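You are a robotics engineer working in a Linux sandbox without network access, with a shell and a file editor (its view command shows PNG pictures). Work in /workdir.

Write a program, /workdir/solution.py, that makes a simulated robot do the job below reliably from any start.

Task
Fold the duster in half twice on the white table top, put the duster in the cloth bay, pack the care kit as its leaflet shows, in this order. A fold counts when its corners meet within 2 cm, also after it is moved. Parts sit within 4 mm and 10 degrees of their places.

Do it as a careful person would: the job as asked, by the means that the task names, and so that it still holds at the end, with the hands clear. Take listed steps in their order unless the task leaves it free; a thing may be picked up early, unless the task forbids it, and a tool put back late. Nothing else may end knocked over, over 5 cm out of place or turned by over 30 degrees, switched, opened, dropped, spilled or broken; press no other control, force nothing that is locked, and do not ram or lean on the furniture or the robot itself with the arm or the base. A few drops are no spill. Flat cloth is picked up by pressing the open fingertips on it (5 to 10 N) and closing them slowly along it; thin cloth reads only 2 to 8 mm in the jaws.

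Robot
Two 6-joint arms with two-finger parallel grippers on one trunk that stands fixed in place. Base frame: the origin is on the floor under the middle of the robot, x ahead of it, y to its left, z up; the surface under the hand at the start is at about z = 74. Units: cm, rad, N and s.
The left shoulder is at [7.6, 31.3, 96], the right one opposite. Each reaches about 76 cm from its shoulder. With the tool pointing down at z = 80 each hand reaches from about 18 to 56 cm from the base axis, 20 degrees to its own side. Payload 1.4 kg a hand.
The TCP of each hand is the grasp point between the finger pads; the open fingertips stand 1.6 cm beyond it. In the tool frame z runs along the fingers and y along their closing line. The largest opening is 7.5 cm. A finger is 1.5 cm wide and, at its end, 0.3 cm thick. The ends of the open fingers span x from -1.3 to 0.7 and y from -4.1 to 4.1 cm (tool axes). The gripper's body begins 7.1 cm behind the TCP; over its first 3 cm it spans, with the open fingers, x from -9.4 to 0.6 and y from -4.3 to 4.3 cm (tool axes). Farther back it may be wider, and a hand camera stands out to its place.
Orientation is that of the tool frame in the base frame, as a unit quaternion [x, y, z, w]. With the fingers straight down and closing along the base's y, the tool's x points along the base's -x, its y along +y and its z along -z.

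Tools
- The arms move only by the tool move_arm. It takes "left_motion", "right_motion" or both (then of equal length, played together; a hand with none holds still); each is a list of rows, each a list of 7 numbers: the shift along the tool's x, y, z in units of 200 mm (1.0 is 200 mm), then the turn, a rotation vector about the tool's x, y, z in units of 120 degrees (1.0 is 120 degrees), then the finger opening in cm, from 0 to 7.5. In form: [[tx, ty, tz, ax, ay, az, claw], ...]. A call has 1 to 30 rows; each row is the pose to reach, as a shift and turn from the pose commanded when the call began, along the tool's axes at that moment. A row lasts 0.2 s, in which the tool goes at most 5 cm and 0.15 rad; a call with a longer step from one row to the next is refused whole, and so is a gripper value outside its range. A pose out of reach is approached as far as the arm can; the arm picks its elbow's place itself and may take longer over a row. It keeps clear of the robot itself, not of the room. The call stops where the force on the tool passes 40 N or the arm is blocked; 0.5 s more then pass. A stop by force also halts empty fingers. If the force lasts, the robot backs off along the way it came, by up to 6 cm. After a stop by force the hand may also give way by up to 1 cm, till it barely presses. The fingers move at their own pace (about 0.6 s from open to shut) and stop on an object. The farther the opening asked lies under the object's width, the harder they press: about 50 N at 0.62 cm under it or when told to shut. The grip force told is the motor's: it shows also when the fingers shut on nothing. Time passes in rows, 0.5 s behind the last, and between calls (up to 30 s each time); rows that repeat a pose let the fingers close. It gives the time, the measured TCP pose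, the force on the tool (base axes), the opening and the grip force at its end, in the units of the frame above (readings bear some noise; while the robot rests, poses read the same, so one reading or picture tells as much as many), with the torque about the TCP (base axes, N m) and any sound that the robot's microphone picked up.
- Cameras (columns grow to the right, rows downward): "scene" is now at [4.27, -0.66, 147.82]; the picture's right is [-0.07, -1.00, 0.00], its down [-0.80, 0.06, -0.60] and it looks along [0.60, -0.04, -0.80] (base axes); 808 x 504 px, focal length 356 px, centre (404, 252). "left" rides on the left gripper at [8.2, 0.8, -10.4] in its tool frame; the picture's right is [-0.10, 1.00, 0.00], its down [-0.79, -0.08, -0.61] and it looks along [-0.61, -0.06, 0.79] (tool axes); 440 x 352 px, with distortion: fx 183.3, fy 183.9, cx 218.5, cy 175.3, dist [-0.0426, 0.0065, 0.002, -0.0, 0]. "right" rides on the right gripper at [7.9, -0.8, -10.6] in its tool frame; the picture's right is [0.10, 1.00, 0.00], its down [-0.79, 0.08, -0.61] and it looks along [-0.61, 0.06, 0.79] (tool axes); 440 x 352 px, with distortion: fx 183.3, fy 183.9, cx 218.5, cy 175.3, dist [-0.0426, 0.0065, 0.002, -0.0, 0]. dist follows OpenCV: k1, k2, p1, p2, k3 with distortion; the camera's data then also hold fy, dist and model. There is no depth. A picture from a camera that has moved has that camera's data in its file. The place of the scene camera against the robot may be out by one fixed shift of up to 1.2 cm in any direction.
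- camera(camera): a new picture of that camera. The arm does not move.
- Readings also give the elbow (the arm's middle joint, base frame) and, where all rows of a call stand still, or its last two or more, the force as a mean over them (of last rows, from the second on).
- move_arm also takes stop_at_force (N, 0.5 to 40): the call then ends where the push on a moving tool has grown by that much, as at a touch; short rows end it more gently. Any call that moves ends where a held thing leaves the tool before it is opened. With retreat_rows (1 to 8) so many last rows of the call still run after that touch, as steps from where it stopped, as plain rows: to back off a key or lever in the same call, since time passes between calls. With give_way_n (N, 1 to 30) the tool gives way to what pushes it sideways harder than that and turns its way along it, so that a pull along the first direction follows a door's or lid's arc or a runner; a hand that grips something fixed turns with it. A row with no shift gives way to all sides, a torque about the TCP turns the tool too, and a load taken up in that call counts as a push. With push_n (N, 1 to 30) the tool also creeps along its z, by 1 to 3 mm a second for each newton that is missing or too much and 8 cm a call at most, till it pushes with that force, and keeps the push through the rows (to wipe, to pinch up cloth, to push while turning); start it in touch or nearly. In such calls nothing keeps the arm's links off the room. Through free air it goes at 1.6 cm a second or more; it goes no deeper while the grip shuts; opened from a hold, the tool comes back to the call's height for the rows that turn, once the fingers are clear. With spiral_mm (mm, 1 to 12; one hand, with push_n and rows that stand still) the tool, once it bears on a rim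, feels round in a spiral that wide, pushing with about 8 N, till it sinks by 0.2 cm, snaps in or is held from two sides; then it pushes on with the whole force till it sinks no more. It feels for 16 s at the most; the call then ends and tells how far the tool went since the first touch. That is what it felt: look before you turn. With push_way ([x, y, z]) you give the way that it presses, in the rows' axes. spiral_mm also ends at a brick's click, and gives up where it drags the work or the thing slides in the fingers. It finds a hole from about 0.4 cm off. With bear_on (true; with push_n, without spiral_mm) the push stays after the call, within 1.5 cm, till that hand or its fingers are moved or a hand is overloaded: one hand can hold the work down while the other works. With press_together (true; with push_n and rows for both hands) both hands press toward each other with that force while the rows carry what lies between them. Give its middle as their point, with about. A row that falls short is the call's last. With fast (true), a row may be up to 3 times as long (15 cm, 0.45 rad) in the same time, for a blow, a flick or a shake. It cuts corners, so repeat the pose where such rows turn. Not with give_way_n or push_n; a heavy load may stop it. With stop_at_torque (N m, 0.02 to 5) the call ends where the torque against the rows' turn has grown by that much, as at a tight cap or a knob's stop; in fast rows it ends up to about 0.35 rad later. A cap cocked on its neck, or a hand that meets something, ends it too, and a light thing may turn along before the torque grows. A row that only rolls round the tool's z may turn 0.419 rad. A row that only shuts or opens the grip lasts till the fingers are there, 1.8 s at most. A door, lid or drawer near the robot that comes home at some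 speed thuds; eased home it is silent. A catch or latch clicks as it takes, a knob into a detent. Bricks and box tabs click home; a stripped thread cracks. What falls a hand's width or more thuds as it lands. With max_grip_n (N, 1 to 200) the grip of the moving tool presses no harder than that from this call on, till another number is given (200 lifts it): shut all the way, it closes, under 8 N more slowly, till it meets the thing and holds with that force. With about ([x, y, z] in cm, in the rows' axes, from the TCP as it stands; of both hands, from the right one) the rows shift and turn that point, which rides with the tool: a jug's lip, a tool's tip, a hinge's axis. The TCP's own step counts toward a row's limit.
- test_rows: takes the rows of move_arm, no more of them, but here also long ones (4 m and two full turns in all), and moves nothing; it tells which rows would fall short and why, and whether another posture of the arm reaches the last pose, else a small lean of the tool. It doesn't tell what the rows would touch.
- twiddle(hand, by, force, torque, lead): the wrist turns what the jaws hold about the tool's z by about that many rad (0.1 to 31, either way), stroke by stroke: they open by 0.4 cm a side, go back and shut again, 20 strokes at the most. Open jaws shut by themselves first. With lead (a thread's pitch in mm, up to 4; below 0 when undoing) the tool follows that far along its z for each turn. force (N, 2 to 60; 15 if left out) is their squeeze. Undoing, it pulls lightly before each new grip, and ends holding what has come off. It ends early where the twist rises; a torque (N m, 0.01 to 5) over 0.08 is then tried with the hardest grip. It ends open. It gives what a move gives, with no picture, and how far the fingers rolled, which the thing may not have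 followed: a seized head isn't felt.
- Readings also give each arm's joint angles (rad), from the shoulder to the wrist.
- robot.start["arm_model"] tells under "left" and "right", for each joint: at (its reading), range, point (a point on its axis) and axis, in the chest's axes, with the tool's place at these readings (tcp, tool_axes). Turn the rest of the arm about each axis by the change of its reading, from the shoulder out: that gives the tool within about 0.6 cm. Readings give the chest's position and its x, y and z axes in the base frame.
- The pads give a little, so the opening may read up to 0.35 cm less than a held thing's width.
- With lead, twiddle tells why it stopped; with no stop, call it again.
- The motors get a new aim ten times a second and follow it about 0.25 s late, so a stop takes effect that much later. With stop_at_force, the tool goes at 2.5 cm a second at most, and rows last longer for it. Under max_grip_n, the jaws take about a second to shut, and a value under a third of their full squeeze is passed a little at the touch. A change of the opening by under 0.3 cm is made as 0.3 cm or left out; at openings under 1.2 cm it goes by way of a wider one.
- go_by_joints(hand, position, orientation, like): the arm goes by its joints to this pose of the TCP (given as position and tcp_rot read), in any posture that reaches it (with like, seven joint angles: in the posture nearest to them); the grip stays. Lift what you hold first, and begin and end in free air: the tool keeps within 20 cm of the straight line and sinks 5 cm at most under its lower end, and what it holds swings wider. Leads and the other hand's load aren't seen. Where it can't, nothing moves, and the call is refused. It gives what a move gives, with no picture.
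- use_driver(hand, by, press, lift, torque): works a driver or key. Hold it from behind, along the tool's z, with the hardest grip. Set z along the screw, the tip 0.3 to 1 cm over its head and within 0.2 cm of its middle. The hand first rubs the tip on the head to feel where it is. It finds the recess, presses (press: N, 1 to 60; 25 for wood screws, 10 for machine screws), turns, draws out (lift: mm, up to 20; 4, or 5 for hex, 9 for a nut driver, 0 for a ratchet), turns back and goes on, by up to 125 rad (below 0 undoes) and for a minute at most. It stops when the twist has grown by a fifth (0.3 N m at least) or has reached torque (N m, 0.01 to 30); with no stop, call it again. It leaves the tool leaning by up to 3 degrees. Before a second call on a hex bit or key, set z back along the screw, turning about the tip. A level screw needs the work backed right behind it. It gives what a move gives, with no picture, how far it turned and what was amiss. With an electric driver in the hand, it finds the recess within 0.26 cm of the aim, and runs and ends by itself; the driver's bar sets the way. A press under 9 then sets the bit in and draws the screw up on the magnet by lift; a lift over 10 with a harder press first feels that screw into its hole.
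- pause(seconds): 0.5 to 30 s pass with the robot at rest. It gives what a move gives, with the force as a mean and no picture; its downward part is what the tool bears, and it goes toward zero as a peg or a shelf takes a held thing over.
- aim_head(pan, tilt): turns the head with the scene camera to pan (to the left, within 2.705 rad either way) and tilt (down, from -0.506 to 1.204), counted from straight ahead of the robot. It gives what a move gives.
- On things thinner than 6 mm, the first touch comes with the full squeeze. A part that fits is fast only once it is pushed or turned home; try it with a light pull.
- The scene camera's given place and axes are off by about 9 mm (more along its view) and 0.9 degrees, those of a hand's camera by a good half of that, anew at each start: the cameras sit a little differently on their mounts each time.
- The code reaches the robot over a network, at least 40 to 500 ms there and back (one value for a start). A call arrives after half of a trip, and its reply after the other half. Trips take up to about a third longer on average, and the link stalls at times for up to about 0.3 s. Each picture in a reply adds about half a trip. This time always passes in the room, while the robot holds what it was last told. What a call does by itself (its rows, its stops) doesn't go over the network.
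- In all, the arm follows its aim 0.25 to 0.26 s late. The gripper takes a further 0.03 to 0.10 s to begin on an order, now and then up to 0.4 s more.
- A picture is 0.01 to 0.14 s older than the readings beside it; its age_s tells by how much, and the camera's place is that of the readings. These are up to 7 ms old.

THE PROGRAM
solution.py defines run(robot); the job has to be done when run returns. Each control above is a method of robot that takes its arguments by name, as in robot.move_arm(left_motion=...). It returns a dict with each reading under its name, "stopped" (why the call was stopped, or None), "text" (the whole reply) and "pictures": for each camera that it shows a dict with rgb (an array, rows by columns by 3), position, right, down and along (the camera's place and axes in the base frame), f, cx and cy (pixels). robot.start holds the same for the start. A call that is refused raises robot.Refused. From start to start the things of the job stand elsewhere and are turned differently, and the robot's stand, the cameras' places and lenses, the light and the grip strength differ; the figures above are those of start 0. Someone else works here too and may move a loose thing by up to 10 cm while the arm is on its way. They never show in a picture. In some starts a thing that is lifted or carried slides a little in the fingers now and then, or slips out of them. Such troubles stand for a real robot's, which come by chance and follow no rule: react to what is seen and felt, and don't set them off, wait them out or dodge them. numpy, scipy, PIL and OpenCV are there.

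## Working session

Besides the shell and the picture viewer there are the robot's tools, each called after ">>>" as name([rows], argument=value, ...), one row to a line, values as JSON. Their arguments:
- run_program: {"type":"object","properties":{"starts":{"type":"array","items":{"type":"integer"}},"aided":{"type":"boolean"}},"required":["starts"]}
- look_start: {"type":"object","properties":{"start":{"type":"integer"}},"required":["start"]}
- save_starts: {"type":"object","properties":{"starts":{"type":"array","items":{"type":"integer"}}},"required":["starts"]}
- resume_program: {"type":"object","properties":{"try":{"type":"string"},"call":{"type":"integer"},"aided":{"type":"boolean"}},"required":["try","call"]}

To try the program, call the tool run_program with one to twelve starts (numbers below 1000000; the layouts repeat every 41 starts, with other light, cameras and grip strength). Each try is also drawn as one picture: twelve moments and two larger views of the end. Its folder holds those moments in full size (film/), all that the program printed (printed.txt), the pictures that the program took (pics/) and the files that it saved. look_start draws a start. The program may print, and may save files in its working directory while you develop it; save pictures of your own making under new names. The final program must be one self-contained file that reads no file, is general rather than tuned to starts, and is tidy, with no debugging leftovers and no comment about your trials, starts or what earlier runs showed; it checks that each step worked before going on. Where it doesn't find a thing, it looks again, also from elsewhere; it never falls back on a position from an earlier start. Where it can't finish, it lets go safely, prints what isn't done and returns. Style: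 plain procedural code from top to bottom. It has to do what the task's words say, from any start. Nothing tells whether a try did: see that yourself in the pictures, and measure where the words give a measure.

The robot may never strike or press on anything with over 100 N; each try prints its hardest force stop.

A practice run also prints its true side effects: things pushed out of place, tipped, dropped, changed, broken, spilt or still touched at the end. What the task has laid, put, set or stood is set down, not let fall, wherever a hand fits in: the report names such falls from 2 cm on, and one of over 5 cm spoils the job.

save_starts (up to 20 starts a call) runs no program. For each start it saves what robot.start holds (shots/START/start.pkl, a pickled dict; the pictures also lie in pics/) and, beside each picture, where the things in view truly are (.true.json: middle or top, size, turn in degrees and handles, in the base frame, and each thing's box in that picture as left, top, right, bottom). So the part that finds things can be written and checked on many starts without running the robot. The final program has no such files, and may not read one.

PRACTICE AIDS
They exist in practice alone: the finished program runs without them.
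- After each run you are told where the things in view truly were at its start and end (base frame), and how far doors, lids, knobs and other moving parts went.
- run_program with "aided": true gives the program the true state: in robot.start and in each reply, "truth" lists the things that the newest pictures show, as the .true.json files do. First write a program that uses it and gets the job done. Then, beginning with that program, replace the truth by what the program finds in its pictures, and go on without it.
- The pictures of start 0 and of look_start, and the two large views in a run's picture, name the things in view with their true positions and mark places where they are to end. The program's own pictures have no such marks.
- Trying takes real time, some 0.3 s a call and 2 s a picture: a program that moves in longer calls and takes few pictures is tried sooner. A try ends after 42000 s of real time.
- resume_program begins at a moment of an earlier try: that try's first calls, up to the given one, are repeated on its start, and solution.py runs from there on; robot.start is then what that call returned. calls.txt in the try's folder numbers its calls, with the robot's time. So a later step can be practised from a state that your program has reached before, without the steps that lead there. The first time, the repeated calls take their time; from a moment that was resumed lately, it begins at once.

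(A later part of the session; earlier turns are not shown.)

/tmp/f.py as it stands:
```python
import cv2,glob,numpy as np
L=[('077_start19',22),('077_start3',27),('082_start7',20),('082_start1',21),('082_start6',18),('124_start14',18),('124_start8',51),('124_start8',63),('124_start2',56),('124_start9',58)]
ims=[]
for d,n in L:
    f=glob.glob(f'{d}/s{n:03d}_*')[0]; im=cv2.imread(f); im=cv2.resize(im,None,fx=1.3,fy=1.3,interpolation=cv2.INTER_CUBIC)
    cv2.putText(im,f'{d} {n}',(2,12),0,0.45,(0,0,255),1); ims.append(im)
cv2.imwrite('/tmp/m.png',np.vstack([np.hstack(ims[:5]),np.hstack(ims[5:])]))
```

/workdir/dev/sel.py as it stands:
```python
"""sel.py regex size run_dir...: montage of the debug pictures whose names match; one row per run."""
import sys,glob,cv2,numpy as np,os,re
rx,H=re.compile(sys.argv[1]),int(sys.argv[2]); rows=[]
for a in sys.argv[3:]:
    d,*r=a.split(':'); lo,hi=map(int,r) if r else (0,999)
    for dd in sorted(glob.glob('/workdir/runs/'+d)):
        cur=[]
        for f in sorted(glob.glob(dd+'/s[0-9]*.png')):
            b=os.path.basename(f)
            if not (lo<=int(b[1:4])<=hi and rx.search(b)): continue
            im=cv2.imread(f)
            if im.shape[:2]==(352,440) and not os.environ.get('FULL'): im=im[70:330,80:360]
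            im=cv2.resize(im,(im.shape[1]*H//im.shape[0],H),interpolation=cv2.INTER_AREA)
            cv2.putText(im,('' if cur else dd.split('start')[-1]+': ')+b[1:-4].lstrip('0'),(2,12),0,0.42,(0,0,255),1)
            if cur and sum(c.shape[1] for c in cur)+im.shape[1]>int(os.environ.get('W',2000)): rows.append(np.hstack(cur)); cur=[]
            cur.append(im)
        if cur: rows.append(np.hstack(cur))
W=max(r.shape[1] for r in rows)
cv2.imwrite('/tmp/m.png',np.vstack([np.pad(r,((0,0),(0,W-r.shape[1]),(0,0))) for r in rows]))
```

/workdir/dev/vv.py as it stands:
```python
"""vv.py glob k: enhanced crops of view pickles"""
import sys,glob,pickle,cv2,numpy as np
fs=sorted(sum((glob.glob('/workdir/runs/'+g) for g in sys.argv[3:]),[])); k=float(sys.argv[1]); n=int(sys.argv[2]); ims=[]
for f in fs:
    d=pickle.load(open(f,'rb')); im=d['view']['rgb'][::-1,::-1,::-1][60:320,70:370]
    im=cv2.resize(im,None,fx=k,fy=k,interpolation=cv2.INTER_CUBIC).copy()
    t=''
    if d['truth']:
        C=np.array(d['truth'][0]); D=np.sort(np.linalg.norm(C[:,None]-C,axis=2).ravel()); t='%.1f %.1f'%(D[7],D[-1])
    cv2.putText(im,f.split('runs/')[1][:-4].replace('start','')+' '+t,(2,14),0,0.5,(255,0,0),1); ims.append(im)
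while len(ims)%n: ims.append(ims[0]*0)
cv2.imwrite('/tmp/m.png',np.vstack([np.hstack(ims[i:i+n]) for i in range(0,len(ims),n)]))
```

```bash
cd /workdir/runs; for s in 0 3 29 1; do echo == $s; grep -nE "TURNED|TENT|PLAY|LOST|RELEASED|pinch right|far \(|corner " 164_start$s/log.txt | awk '/TURNED/{f=1} f' | cut -c1-260 | head -48; done
```

```text
== 0
177: 623.6 TURNED (-0.3 0.2 0.9) (0.2 -0.4 0.9)
180: 632.7 corner right 0.82 [29.58 -4.87] [-0.2 -0.1] 0.00 (2, array([ 2.8, 14. ])) 
185: 647.9    pinch right [30.94 -3.99] open 5.2 down [ 0.01  0.05 -0.03] got [ 1.88 -0.17  0.01] gap 0.27 (2, [-1.8, 12.7, -1.4])
186: 655.1 corner left 0.79 [30.57  9.  ] [-0.4 -1. ] 0.06 (3, array([ 0.3, -0.3])) 
187: 658.6 TENT crease top/bottom [[-1.2, -0.8, 0.5], [-1.2, -1.2, 0.4]] tipz 0.34 K [ 2.4 11.3  2.5] F 6.2 5.73 0.27 far [59.4  4.7 74.1]
188: 661.6 TENTRAISED (0.3 0.1 0.9) (-27.2 -2.0 2.7) (-28.4 -2.6 0.9) max 28.8
189: 661.6 TENT raised top/bottom [[0.5, -0.5, 2.8], [-0.7, 0.1, 1.0]] tipz 0.39 K [8.4 6.4 5.6] F 2.1 5.73 0.27 far [59.4  4.7 74.1]
190: 666.1    PLAY stopped in row 14 (left hand): the force on the tool passed its limit at 44 N (the readings are from after the stop); the commanded pose is now the measured one []
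191: 669.3 TENT shut top/bottom [[-0.9, 1.8, 2.0], [-3.0, 1.2, 1.7]] tipz 0.96 K [5.6 6.6 5.6] F 0.3 0.0 0.27 far [59.2  4.9 74.1]
192: 672.0 LOST 0.0 0.27 ['work_on_duster', 'second_fold', 'carry_cloth']
194: 690.6 TURNED (1.8 1.7 0.2) (0.2 -0.1 0.9)
197: 699.8 corner right 0.81 [28.95 -8.44] [0.4 0.1] 0.08 (3, array([ 2.1, 12.3])) 
202: 714.8    pinch right [30.68 -7.06] open 5.2 down [ 0.02 -0.15 -0.02] got [2.24 0.22 0.03] gap 0.27 (3, [-1.5, 10.6, -2.7])
203: 722.2 corner left 0.74 [28.27  5.39] [ 0.6 -0.3] 0.06 (2, array([-0.1, -1.1])) BLUNT
204: 725.6 TENT crease top/bottom [[-1.5, -0.5, 0.1], [0.7, 0.7, 0.1]] tipz 0.80 K [ 2.6 11.1  2.9] F 0.5 5.81 0.27 far [58.1  5.1 74.1]
205: 728.8 TENTRAISED (0.1 0.2 0.9) (-27.7 -2.8 2.8) (-25.3 -4.4 0.9) max 28.1
206: 728.8 TENT raised top/bottom [[0.1, 0.5, 2.9], [2.5, 2.1, 1.0]] tipz 0.79 K [8.8 6.5 5.8] F 1.4 5.81 0.27 far [58.2  5.1 74.1]
207: 735.6 TENT shut top/bottom [[-1.7, 2.4, 2.0], [0.5, 2.7, 1.1]] tipz 1.01 K [6.2 7.  5.8] F 0.9 0.0 0.27 far [58.2  5.1 74.1]
208: 738.1 LOST 0.0 0.27 ['work_on_duster', 'second_fold', 'carry_cloth']
210: 757.0 TURNED (0.3 -1.6 1.2) (0.2 -0.1 0.9)
213: 764.9    PLAY None ['right hand out of reach, approached as far as the arm can: row 26 (row 26: the arm would meet the other arm; short by 1.0 cm and 0.035 rad)']
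214: 783.2    PLAY None ['left hand out of reach, approached as far as the arm can: row 18 (row 18: the arm would meet the other arm; short by 1.7 cm and 0.017 rad)']
215: 783.2 LOST 0.0 0.0 ['work_on_duster', 'turn_strip', 'approach']
217: 790.8 TURNED (0.3 -1.6 1.2) (0.2 -0.1 0.9)
220: 799.7 corner right 0.55 [ 30.19 -11.14] [0. 0.] 0.00 (2, array([ 0.6, 10.4])) 
221: 799.7 LOST 3.0 5.19 ['work_on_duster', 'second_fold', 'take_both_layers', 'take_up']
223: 807.5 TURNED (0.3 -1.6 1.2) (0.2 -0.1 0.9)
== 3
159: 525.8 TURNED (1.1 -0.3 0.0) (1.0 0.1 0.6)
162: 533.8 corner right 0.80 [29.57 -6.65] [0.1 0.6] 0.00 (1, array([ 2. , 12.5])) 
168: 548.6    pinch right [31.2  -5.03] open 5.2 down [ 0.07 -0.04 -0.16] got [ 1.8  -0.05 -0.1 ] gap 0.33 (1, [-2.7, 10.0, -2.1])
169: 555.5 corner left 0.82 [30.21  7.1 ] [ 0.  -0.1] -0.06 (2, array([-0.2, -0.7])) 
170: 558.4 TENT crease top/bottom [[-1.5, -1.1, 0.1], [-1.4, 1.5, 0.4]] tipz 0.47 K [ 2.5 11.1  2.5] F 5.6 5.77 0.33 far [59.4  2.8 74.1]
171: 561.1 TENTRAISED (-0.3 0.9 0.7) (-28.8 -0.3 2.1) (-27.4 -1.6 3.3) max 28.8
172: 561.1 TENT raised top/bottom [[-0.6, -0.8, 2.2], [0.8, 0.5, 3.4]] tipz 0.47 K [8.5 6.9 5.6] F 3.5 5.77 0.33 far [59.5  2.8 74.1]
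173: 565.1    PLAY stopped in row 14 (left hand): the force on the tool passed its limit at 53 N (the readings are from after the stop); the commanded pose is now the measured one []
174: 568.4 TENT shut top/bottom [[-1.3, 0.7, 3.1], [-2.3, 2.5, 2.7]] tipz 1.14 K [5.6 6.9 5.6] F 0.6 0.18 0.33 far [59.2  3.  74.1]
175: 570.8 TENT up top/bottom [[0.0, 0.7, 9.4], [-2.7, 7.9, 0.1]] tipz 7.04 K [ 0.2 12.3  7.1] F -0.1 0.18 0.33 far [58.7  3.2 74.1]
177: 581.7 corner left 0.79 [43.    5.87] [ 0.8 -0.2] 0.05 (3, array([ 0.1, -0.8])) 
178: 581.7 corner right 0.69 [43.   -8.87] [ 1.4 -2.3] 0.08 (0, array([-0.4, 13.3])) 
179: 581.7 far (-0.1 2.7 0.3) (-10.0 1.8 8.5) (-15.1 -9.9 1.6) max 19.6
180: 584.9 corner left 0.80 [43.8   5.67] [ 0.3 -0.5] -0.06 (3, array([-0.2, -0.3])) 
181: 584.9 corner right 0.82 [ 44.4  -11.17] [0. 0.] -0.06 (0, array([-0.4, 13.3])) 
184: 590.9 RELEASED (0.8 2.4 0.2) (-2.4 5.4 0.0) (-11.8 -8.1 1.8) max 16.5
186: 608.0 corner left 0.55 [44.1   5.17] [0. 0.] 0.00 (3, array([ 2. , -1.4])) 
206: 677.4    pinch right [ 30.22 -10.16] open 5.2 down [-0.16 -0.2  -0.22] got [-0.17  0.04 -0.21] gap 0.22 (0, [-0.4, -1.1, -0.0])
== 29
208: 635.5 TURNED (-0.2 0.2 0.7) (0.3 -0.2 0.6)
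211: 643.4 corner right 0.82 [30.05  0.23] [-0.1  0.4] 0.00 (3, array([ 2.6, 13.9])) 
217: 657.9    pinch right [31.52  1.59] open 5.2 down [ 0.05 -0.09  0.22] got [ 1.92 -0.3   0.26] gap 0.25 (3, [-2.6, 11.7, -1.2])
218: 664.0 corner left 0.75 [31.23 14.11] [-1.4 -2.4] 0.12 (3, array([ 0.2, -0. ])) 
219: 666.9 TENT crease top/bottom [[-1.4, -1.6, 0.8], [-1.3, -1.8, 0.3]] tipz 0.60 K [3.2 9.5 2.2] F 4.9 5.78 0.25 far [59.4  9.8 74.1]
220: 669.3 TENTRAISED (0.1 0.3 0.6) (-27.6 -2.4 2.8) (-27.7 -2.7 2.5) max 28.0
221: 669.3 TENT raised top/bottom [[-0.1, -2.0, 2.9], [-0.2, -1.6, 2.6]] tipz 0.72 K [8.1 6.  6.1] F 2.3 5.76 0.25 far [59.4  9.8 74.1]
222: 672.3    PLAY stopped in row 11 (left hand): the force on the tool passed its limit at 40 N (the readings are from after the stop); the commanded pose is now the measured one []
223: 674.0    PLAY stopped in row 6 (left hand): the force on the tool passed its limit at 40 N (the readings are from after the stop); the commanded pose is now the measured one []
224: 676.8 TENT shut top/bottom [[-1.9, -0.5, 4.3], [-1.9, -0.5, 4.2]] tipz 1.63 K [5.4 6.4 6.2] F 1.1 0.2 0.25 far [58.7 10.4 74.1]
225: 679.0 TENT up top/bottom [[-0.0, 0.1, 10.7], [-0.2, -0.1, 10.6]] tipz 7.20 K [ 0.6 11.4  7.7] F 0.0 0.2 0.25 far [57.7 10.7 74.1]
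227: 689.6 corner left 0.76 [43.   11.93] [-1.9  1.7] 0.08 (1, array([-0. , -0.6])) 
228: 689.6 corner right 0.79 [43.   -2.97] [-0.5  0.9] 0.03 (2, array([-1.4, 14.6])) 
229: 689.6 far (0.0 -0.5 0.5) (-6.8 -2.9 9.8) (-6.9 -2.8 9.8) max 12.3
230: 692.7 corner left 0.81 [41.1  13.63] [-0.4  0.4] 0.06 (1, array([ 0.4, -1. ])) 
231: 692.7 corner right 0.81 [42.5  -2.07] [0.  0.9] 0.06 (2, array([-1.4, 13.7])) 
234: 698.2 RELEASED (0.1 -0.4 0.3) (0.6 0.8 0.0) (-0.0 0.6 0.2) max 1.3
236: 715.2 corner left 0.57 [40.7  14.03] [0.7 0.7] 0.00 (3, array([ 0.4, -0.4])) 
243: 752.7 corner right 0.76 [28.33 -2.03] [1.4 0.2] 0.00 (2, array([11.6, 14.4])) 
250: 773.7    pinch right [30.95 -0.37] open 6.2 down [0.27 0.36 0.31] got [0.73 1.14 0.3 ] gap 0.3 (2, [6.5, 12.1, -1.2])
== 1
186: 668.4 TURNED (-0.2 0.5 0.6) (0.8 0.3 0.9)
189: 677.6 corner right 0.81 [29.64 -6.06] [-0.2  0.6] -0.03 (0, array([ 2.8, 13.9])) 
192: 690.1    pinch right [31.03 -4.53] open 5.2 down [0.08 0.01 0.06] got [ 1.95 -0.29  0.09] gap 0.25 (1, [-2.3, 8.1, -2.7])
193: 697.2 corner left 0.55 [30.78  7.71] [0. 0.] 0.00 (0, array([-1.5, -4.2])) 
194: 697.2 LOST 5.83 0.25 ['work_on_duster', 'second_fold', 'take_both_layers']
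196: 716.4 TURNED (1.1 0.8 0.5) (0.6 0.5 0.9)
```

```bash
cd /workdir/dev; for f in e_cloth_v2 e_cloth_v4 e_cloth_v5 e_cloth_v7 e_cloth_v9 e_cloth_v10 e_cloth_v11 e_cloth_v13; do echo == $f; grep -A3 -E "^def (second_fold|first_fold|fold[a-z_]*|take_both[a-z_]*|by_middle|hang[a-z_]*)\(" $f.py | grep -E '^def|"""|^    [a-z].*"""' | cut -c1-200; done; grep -l -i "middle" [k-q]*.py | head -30
```

```text
== e_cloth_v2
def fold_once(insets):
    """Lays the duster out by the edge that both hands hold and folds it back. Tells whether it lay flat for that."""
def fold_again(outline):
    """Lifts the once folded duster by its left end, lays it out to the right and folds it back."""
== e_cloth_v4
def first_fold(corners, sides):
    """Folds the flat duster into a strip that points ahead, with the crease on the right. Tells whether the hands
    could reach it."""
def second_fold(outline, tilt=0.65, held=3.8, low=1.2):
    """Folds the strip into a square: scoops up its near end, draws it into reach and lays that end on the far one."""
== e_cloth_v5
def first_fold(corners, sides):
    """Folds the flat duster into a strip that points ahead, with the crease on the right. Tells whether the hands
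    could reach it."""
def second_fold(outline):
    """Folds the strip into a square: scoops up its near end, draws the strip into reach, and lays that end on the far
    one by the hands' cameras."""
== e_cloth_v7
def first_fold(corners):
    """Lifts the flat duster along its middle line, draws it taut and turns it in the air. Then lays it down to the
    right, as a strip that points ahead. Tells whether the hands could reach it."""
def second_fold(outline):
    """Folds the strip into a square: scoops up its near end, draws the strip into reach, and lays that end on the far
    one by the hands' cameras."""
== e_cloth_v9
def hanging_stations(x):
    """Stations that lift the duster from where the hands hold it till it hangs free at x."""
def first_fold(span):
    """With a hem in the hands: hangs the duster, lays its lower half down towards the robot and the hem on its far
    end. Tells whether that end came to lie flat; if not, the hands still hold the duster."""
def second_fold(outline):
    """Folds the strip into a square: scoops up its near end, draws the strip into reach, and lays that end on the far
    one by the hands' cameras."""
== e_cloth_v10
def hanging_stations(x):
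    """Stations that lift the duster from where the hands hold it till it hangs free at x."""
def first_fold(span):
    """With a hem in the hands: hangs the duster, lays its lower half down towards the robot and the hem on its far
    end. Tells whether that end came to lie flat; if not, the hands still hold the duster."""
def second_fold(outline):
    """Folds the strip into a square: scoops up its near end, draws the strip into reach, and lays that end on the far
    one by the hands' cameras."""
== e_cloth_v11
def hanging_stations(x):
    """Stations that lift the duster from where the hands hold it till it hangs free at x."""
def first_fold(span):
    """With a hem in the hands: hangs the duster, lays its lower half down towards the robot and the hem on its far
    end. Tells whether that end came to lie flat; if not, the hands still hold the duster."""
def second_fold(outline):
    """Folds the strip into a square. The left hand takes its right end at the crease, where both layers hang together,
    and rolls it over in a low arc, so that the loose corners trail and only fall at the end."""
== e_cloth_v13
def hanging_stations(x):
    """Stations that lift the duster from where the hands hold it till it hangs free at x."""
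def first_fold(span):
    """With a hem in the hands: hangs the duster, lays its lower half down towards the robot and the hem on its far
    end. Tells whether that end came to lie flat; if not, the hands still hold the duster."""
def second_fold(outline):
    """Folds the strip into a square. The left hand takes its right end at the crease, where both layers hang together,
    and rolls it over in a low arc, so that the loose corners fall on the right side."""
m0.py
mock.py
n1.py
n10.py
n11.py
n2.py
n3.py
n4.py
n5.py
n6.py
n7.py
n8.py
n9.py
```

```bash
cd /workdir/dev; ls ../runs/164*/v*chk* | wc -l; python3 vv.py 1.5 4 '164*/v*chk1*.pkl'; ls ../runs/*/v*.pkl | sed 's/.*v[0-9]*_//' | sort | uniq -c
```

```text
16
     14 bay.pkl
      7 chk1left.pkl
      7 chk1right.pkl
      1 chk2left.pkl
      1 chk3right.pkl
      9 gotleft.pkl
      9 gotright.pkl
      3 hang2.pkl
     37 oneleft.pkl
     37 oneright.pkl
     15 packet.pkl
      4 pkcorner.pkl
      4 pklow.pkl
      4 pktop.pkl
      5 tentraised.pkl
      4 two.pkl
      6 twoleft.pkl
      5 tworight.pkl
```

View /tmp/m.png

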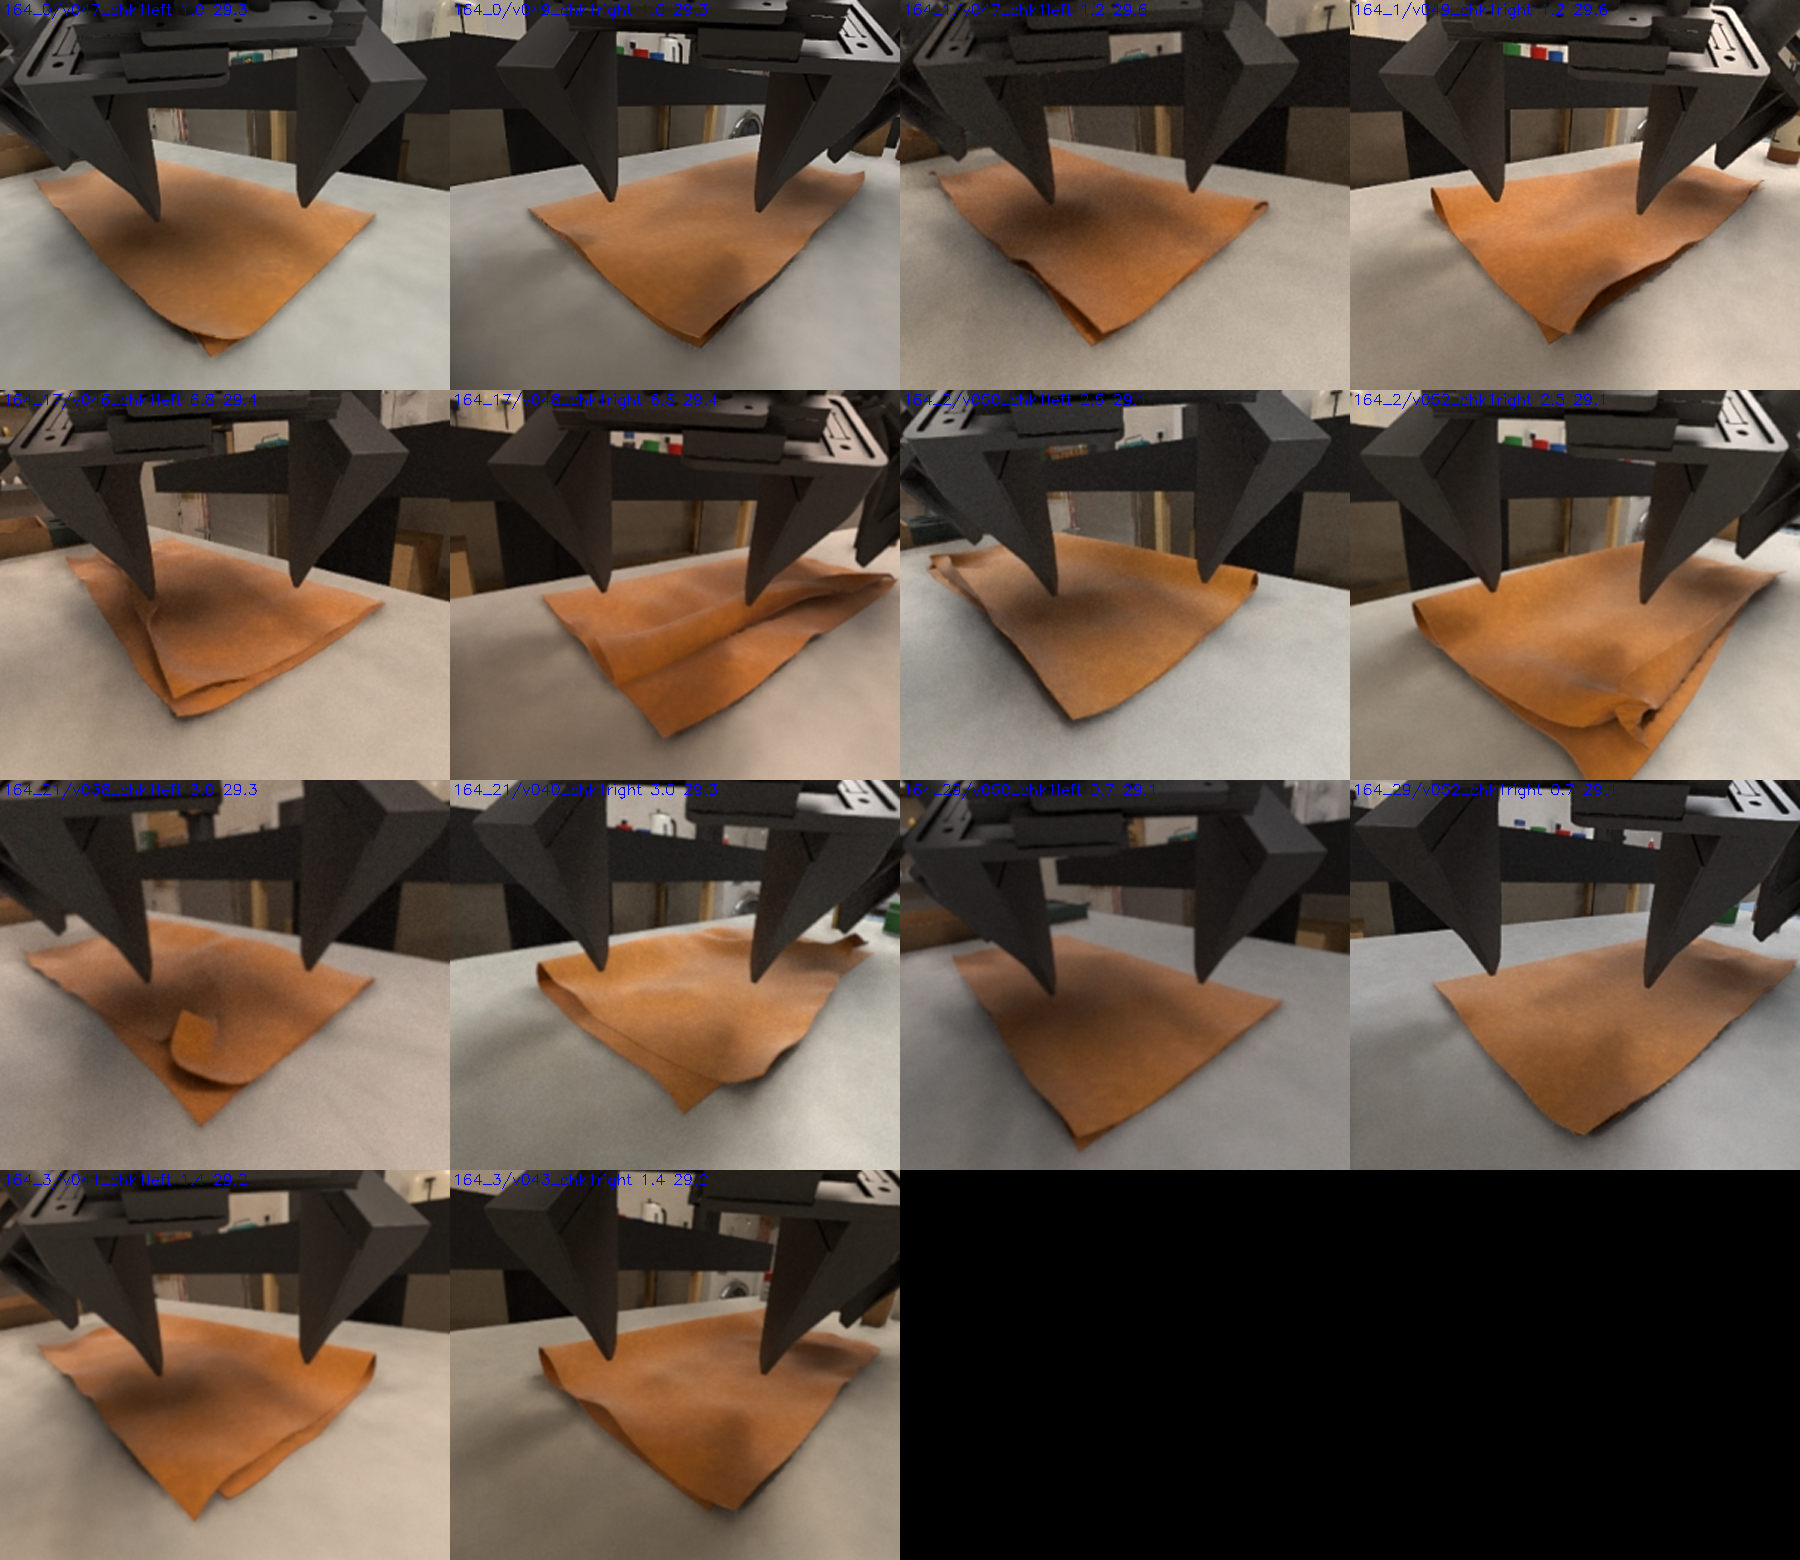

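```bash
cd /workdir/dev; sed -n 225,275p ../runs/164_start29/log.txt | cut -c1-250; ls ../runs/164_start29/ | sed -n 55,120p | tr '\n' ' '; W=1900 python3 sel.py 's0(6[2-9]|[78].)_' 300 '164_start29'
```

```text
 679.0 TENT up top/bottom [[-0.0, 0.1, 10.7], [-0.2, -0.1, 10.6]] tipz 7.20 K [ 0.6 11.4  7.7] F 0.0 0.2 0.25 far [57.7 10.7 74.1]
 683.7 HANG2 (1.5 -1.1 0.9) (-0.4 -1.5 28.2) (-0.6 -1.4 28.2) max 28.2
 689.6 corner left 0.76 [43.   11.93] [-1.9  1.7] 0.08 (1, array([-0. , -0.6])) 
 689.6 corner right 0.79 [43.   -2.97] [-0.5  0.9] 0.03 (2, array([-1.4, 14.6])) 
 689.6 far (0.0 -0.5 0.5) (-6.8 -2.9 9.8) (-6.9 -2.8 9.8) max 12.3
 692.7 corner left 0.81 [41.1  13.63] [-0.4  0.4] 0.06 (1, array([ 0.4, -1. ])) 
 692.7 corner right 0.81 [42.5  -2.07] [0.  0.9] 0.06 (2, array([-1.4, 13.7])) 
 694.6 DOWN left tip-far [-3.41 -0.59] [[2.3, 0.2, 3.0], [3.9, -0.2, -1.3], [4.0, -0.6, -0.9], [2.3, 0.1, 2.8]]
 694.6 DOWN right tip-far [-3.48  3.22] []
 698.2 RELEASED (0.1 -0.4 0.3) (0.6 0.8 0.0) (-0.0 0.6 0.2) max 1.3
 710.9    pat levels {'left': np.float64(0.21125630475620483)} [[1.6, 0.3, 5.7]]
 715.2 corner left 0.57 [40.7  14.03] [0.7 0.7] 0.00 (3, array([ 0.4, -0.4])) 
 722.0 PATTED (0.1 -0.4 0.1) (0.6 1.4 0.0) (-0.1 1.2 0.1) max 1.8
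 727.2 top 75 loop ([[41.6, 14.1, 74.2], [41.9, 12.9, 74.1], [42.0, 12.5, 74.2], [42.3, 14.4, 74.1]], 0.26, 77.8) area 209 [1.2, 0.4, 1.9, 0.8, 1.6, 1.6]
 728.7 MARK packet75
 728.7 PACKET
 728.7 is_square 14.468235969543457 16.236770629882812 0.8890780340227886
 737.7 CHK2LEFT (0.1 -0.4 0.1) (0.5 1.5 0.0) (-0.2 1.2 0.1) max 1.9
 752.7 corner right 0.76 [28.33 -2.03] [1.4 0.2] 0.00 (2, array([11.6, 14.4])) 
 757.4    bear right 0.96 7.9 [0.28 0.44]
 758.6    bear right -0.52 10.1 [0.33 0.42]
 759.8    bear right -1.00 9.7 [0.31 0.39]
 761.1    bear right -0.92 9.2 [0.3  0.38]
 762.3    bear right -0.85 10.0 [0.28 0.37]
 763.5    bear right -0.90 9.3 [0.27 0.36]
 773.7    pinch right [30.95 -0.37] open 6.2 down [0.27 0.36 0.31] got [0.73 1.14 0.3 ] gap 0.3 (2, [6.5, 12.1, -1.2])
 773.7 got ([[36.5, 12.0, 74.2], [36.9, 10.7, 74.1], [37.0, 10.3, 74.2], [36.9, 12.3, 74.1]], 0.22, 77.4) [1.4, 0.4, 2.0, 0.5, 1.8, 1.6] 0.3 tip [29.82 -1.69 75.42]
 773.7 GOT (0.1 -0.4 0.1) (0.1 1.6 0.0) (-0.3 1.3 0.1) max 2.0
 782.3 wall ([[33.2, -18.7, 77.6], [34.5, -19.3, 77.7], [35.1, -19.4, 77.7], [32.9, -19.0, 77.5]], 0.2, 82.1) [1.4, 0.6, 2.2, 0.4, 2.0, 1.6] 0.29 tip [ 43.84 -27.91  80.06]
 782.3 WALL (-0.0 -0.6 0.0) (0.2 1.6 -0.2) (0.5 1.3 -0.1) max 2.2
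 793.6 top 81 loop ([[35.7, -24.6, 74.5], [36.8, -25.2, 74.5], [37.4, -25.1, 74.6], [35.5, -24.8, 74.5]], 0.25, 77.6) area 218 [1.3, 0.6, 1.9, 0.3, 1.8, 1.4]
 795.0 MARK bay81
 795.0 INBAY True
 795.0 is_square 15.970638275146484 15.973712921142578 0.85376714073998
 798.1 CHK3RIGHT (-0.0 -0.6 0.1) (0.7 1.2 0.0) (0.8 1.0 0.0) max 1.9
 798.1 SUCCESS
 802.2 top 84 again ([[35.7, -24.6, 74.5], [36.8, -25.2, 74.5], [37.4, -25.1, 74.6], [35.5, -24.8, 74.5]], 0.25, 77.6) area 218 [1.3, 0.6, 1.9, 0.3, 1.8, 1.4]
 802.2 REJECTED 3 [1.3, 0.6, 1.9, 0.3, 1.8, 1.4]
 802.2 top 85 loop ([[35.7, -24.6, 74.5], [36.8, -25.2, 74.5], [37.4, -25.1, 74.6], [35.5, -24.8, 74.5]], 0.25, 77.6) area 217 [1.3, 0.6, 1.9, 0.3, 1.8, 1.4]
 802.2 FAILED 
s037_Tedge.png s038_left_corner.png s039_right_corner.png s040_left_corner.png s041_right_corner.png s042_left_corner.png s043_right_corner.png s044_down.png s045_down.png s046_laidleft.png s047_laidright.png s048_left_corner.png s049_right_corner.png s051_chk1left.png s053_chk1right.png s054_Tloop.png s055_Tloop.png s056_right_corner.png s057_left_corner.png s058_tentcrease.png s060_tentraised.png s061_tentRraised.png s062_tentshut.png s063_tentup.png s064_tentRup.png s066_hang2.png s067_left_corner.png s068_right_corner.png s069_left_corner.png s070_right_corner.png s071_down.png s072_down.png s073_released.png s074_left_corner.png s075_Tloop.png s077_chk2left.png s078_right_corner.png s079_right_got.png s080_right_wall.png s081_Tloop.png s083_chk3right.png s084_Tagain.png s085_Tloop.png solution.py state_bay81.pkl state_edge29.pkl state_edge37.pkl state_packet75.pkl state_turned55.pkl v050_chk1left.pkl v052_chk1right.pkl v059_tentraised.pkl v065_hang2.pkl v076_chk2left.pkl v082_chk3right.pkl 
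```

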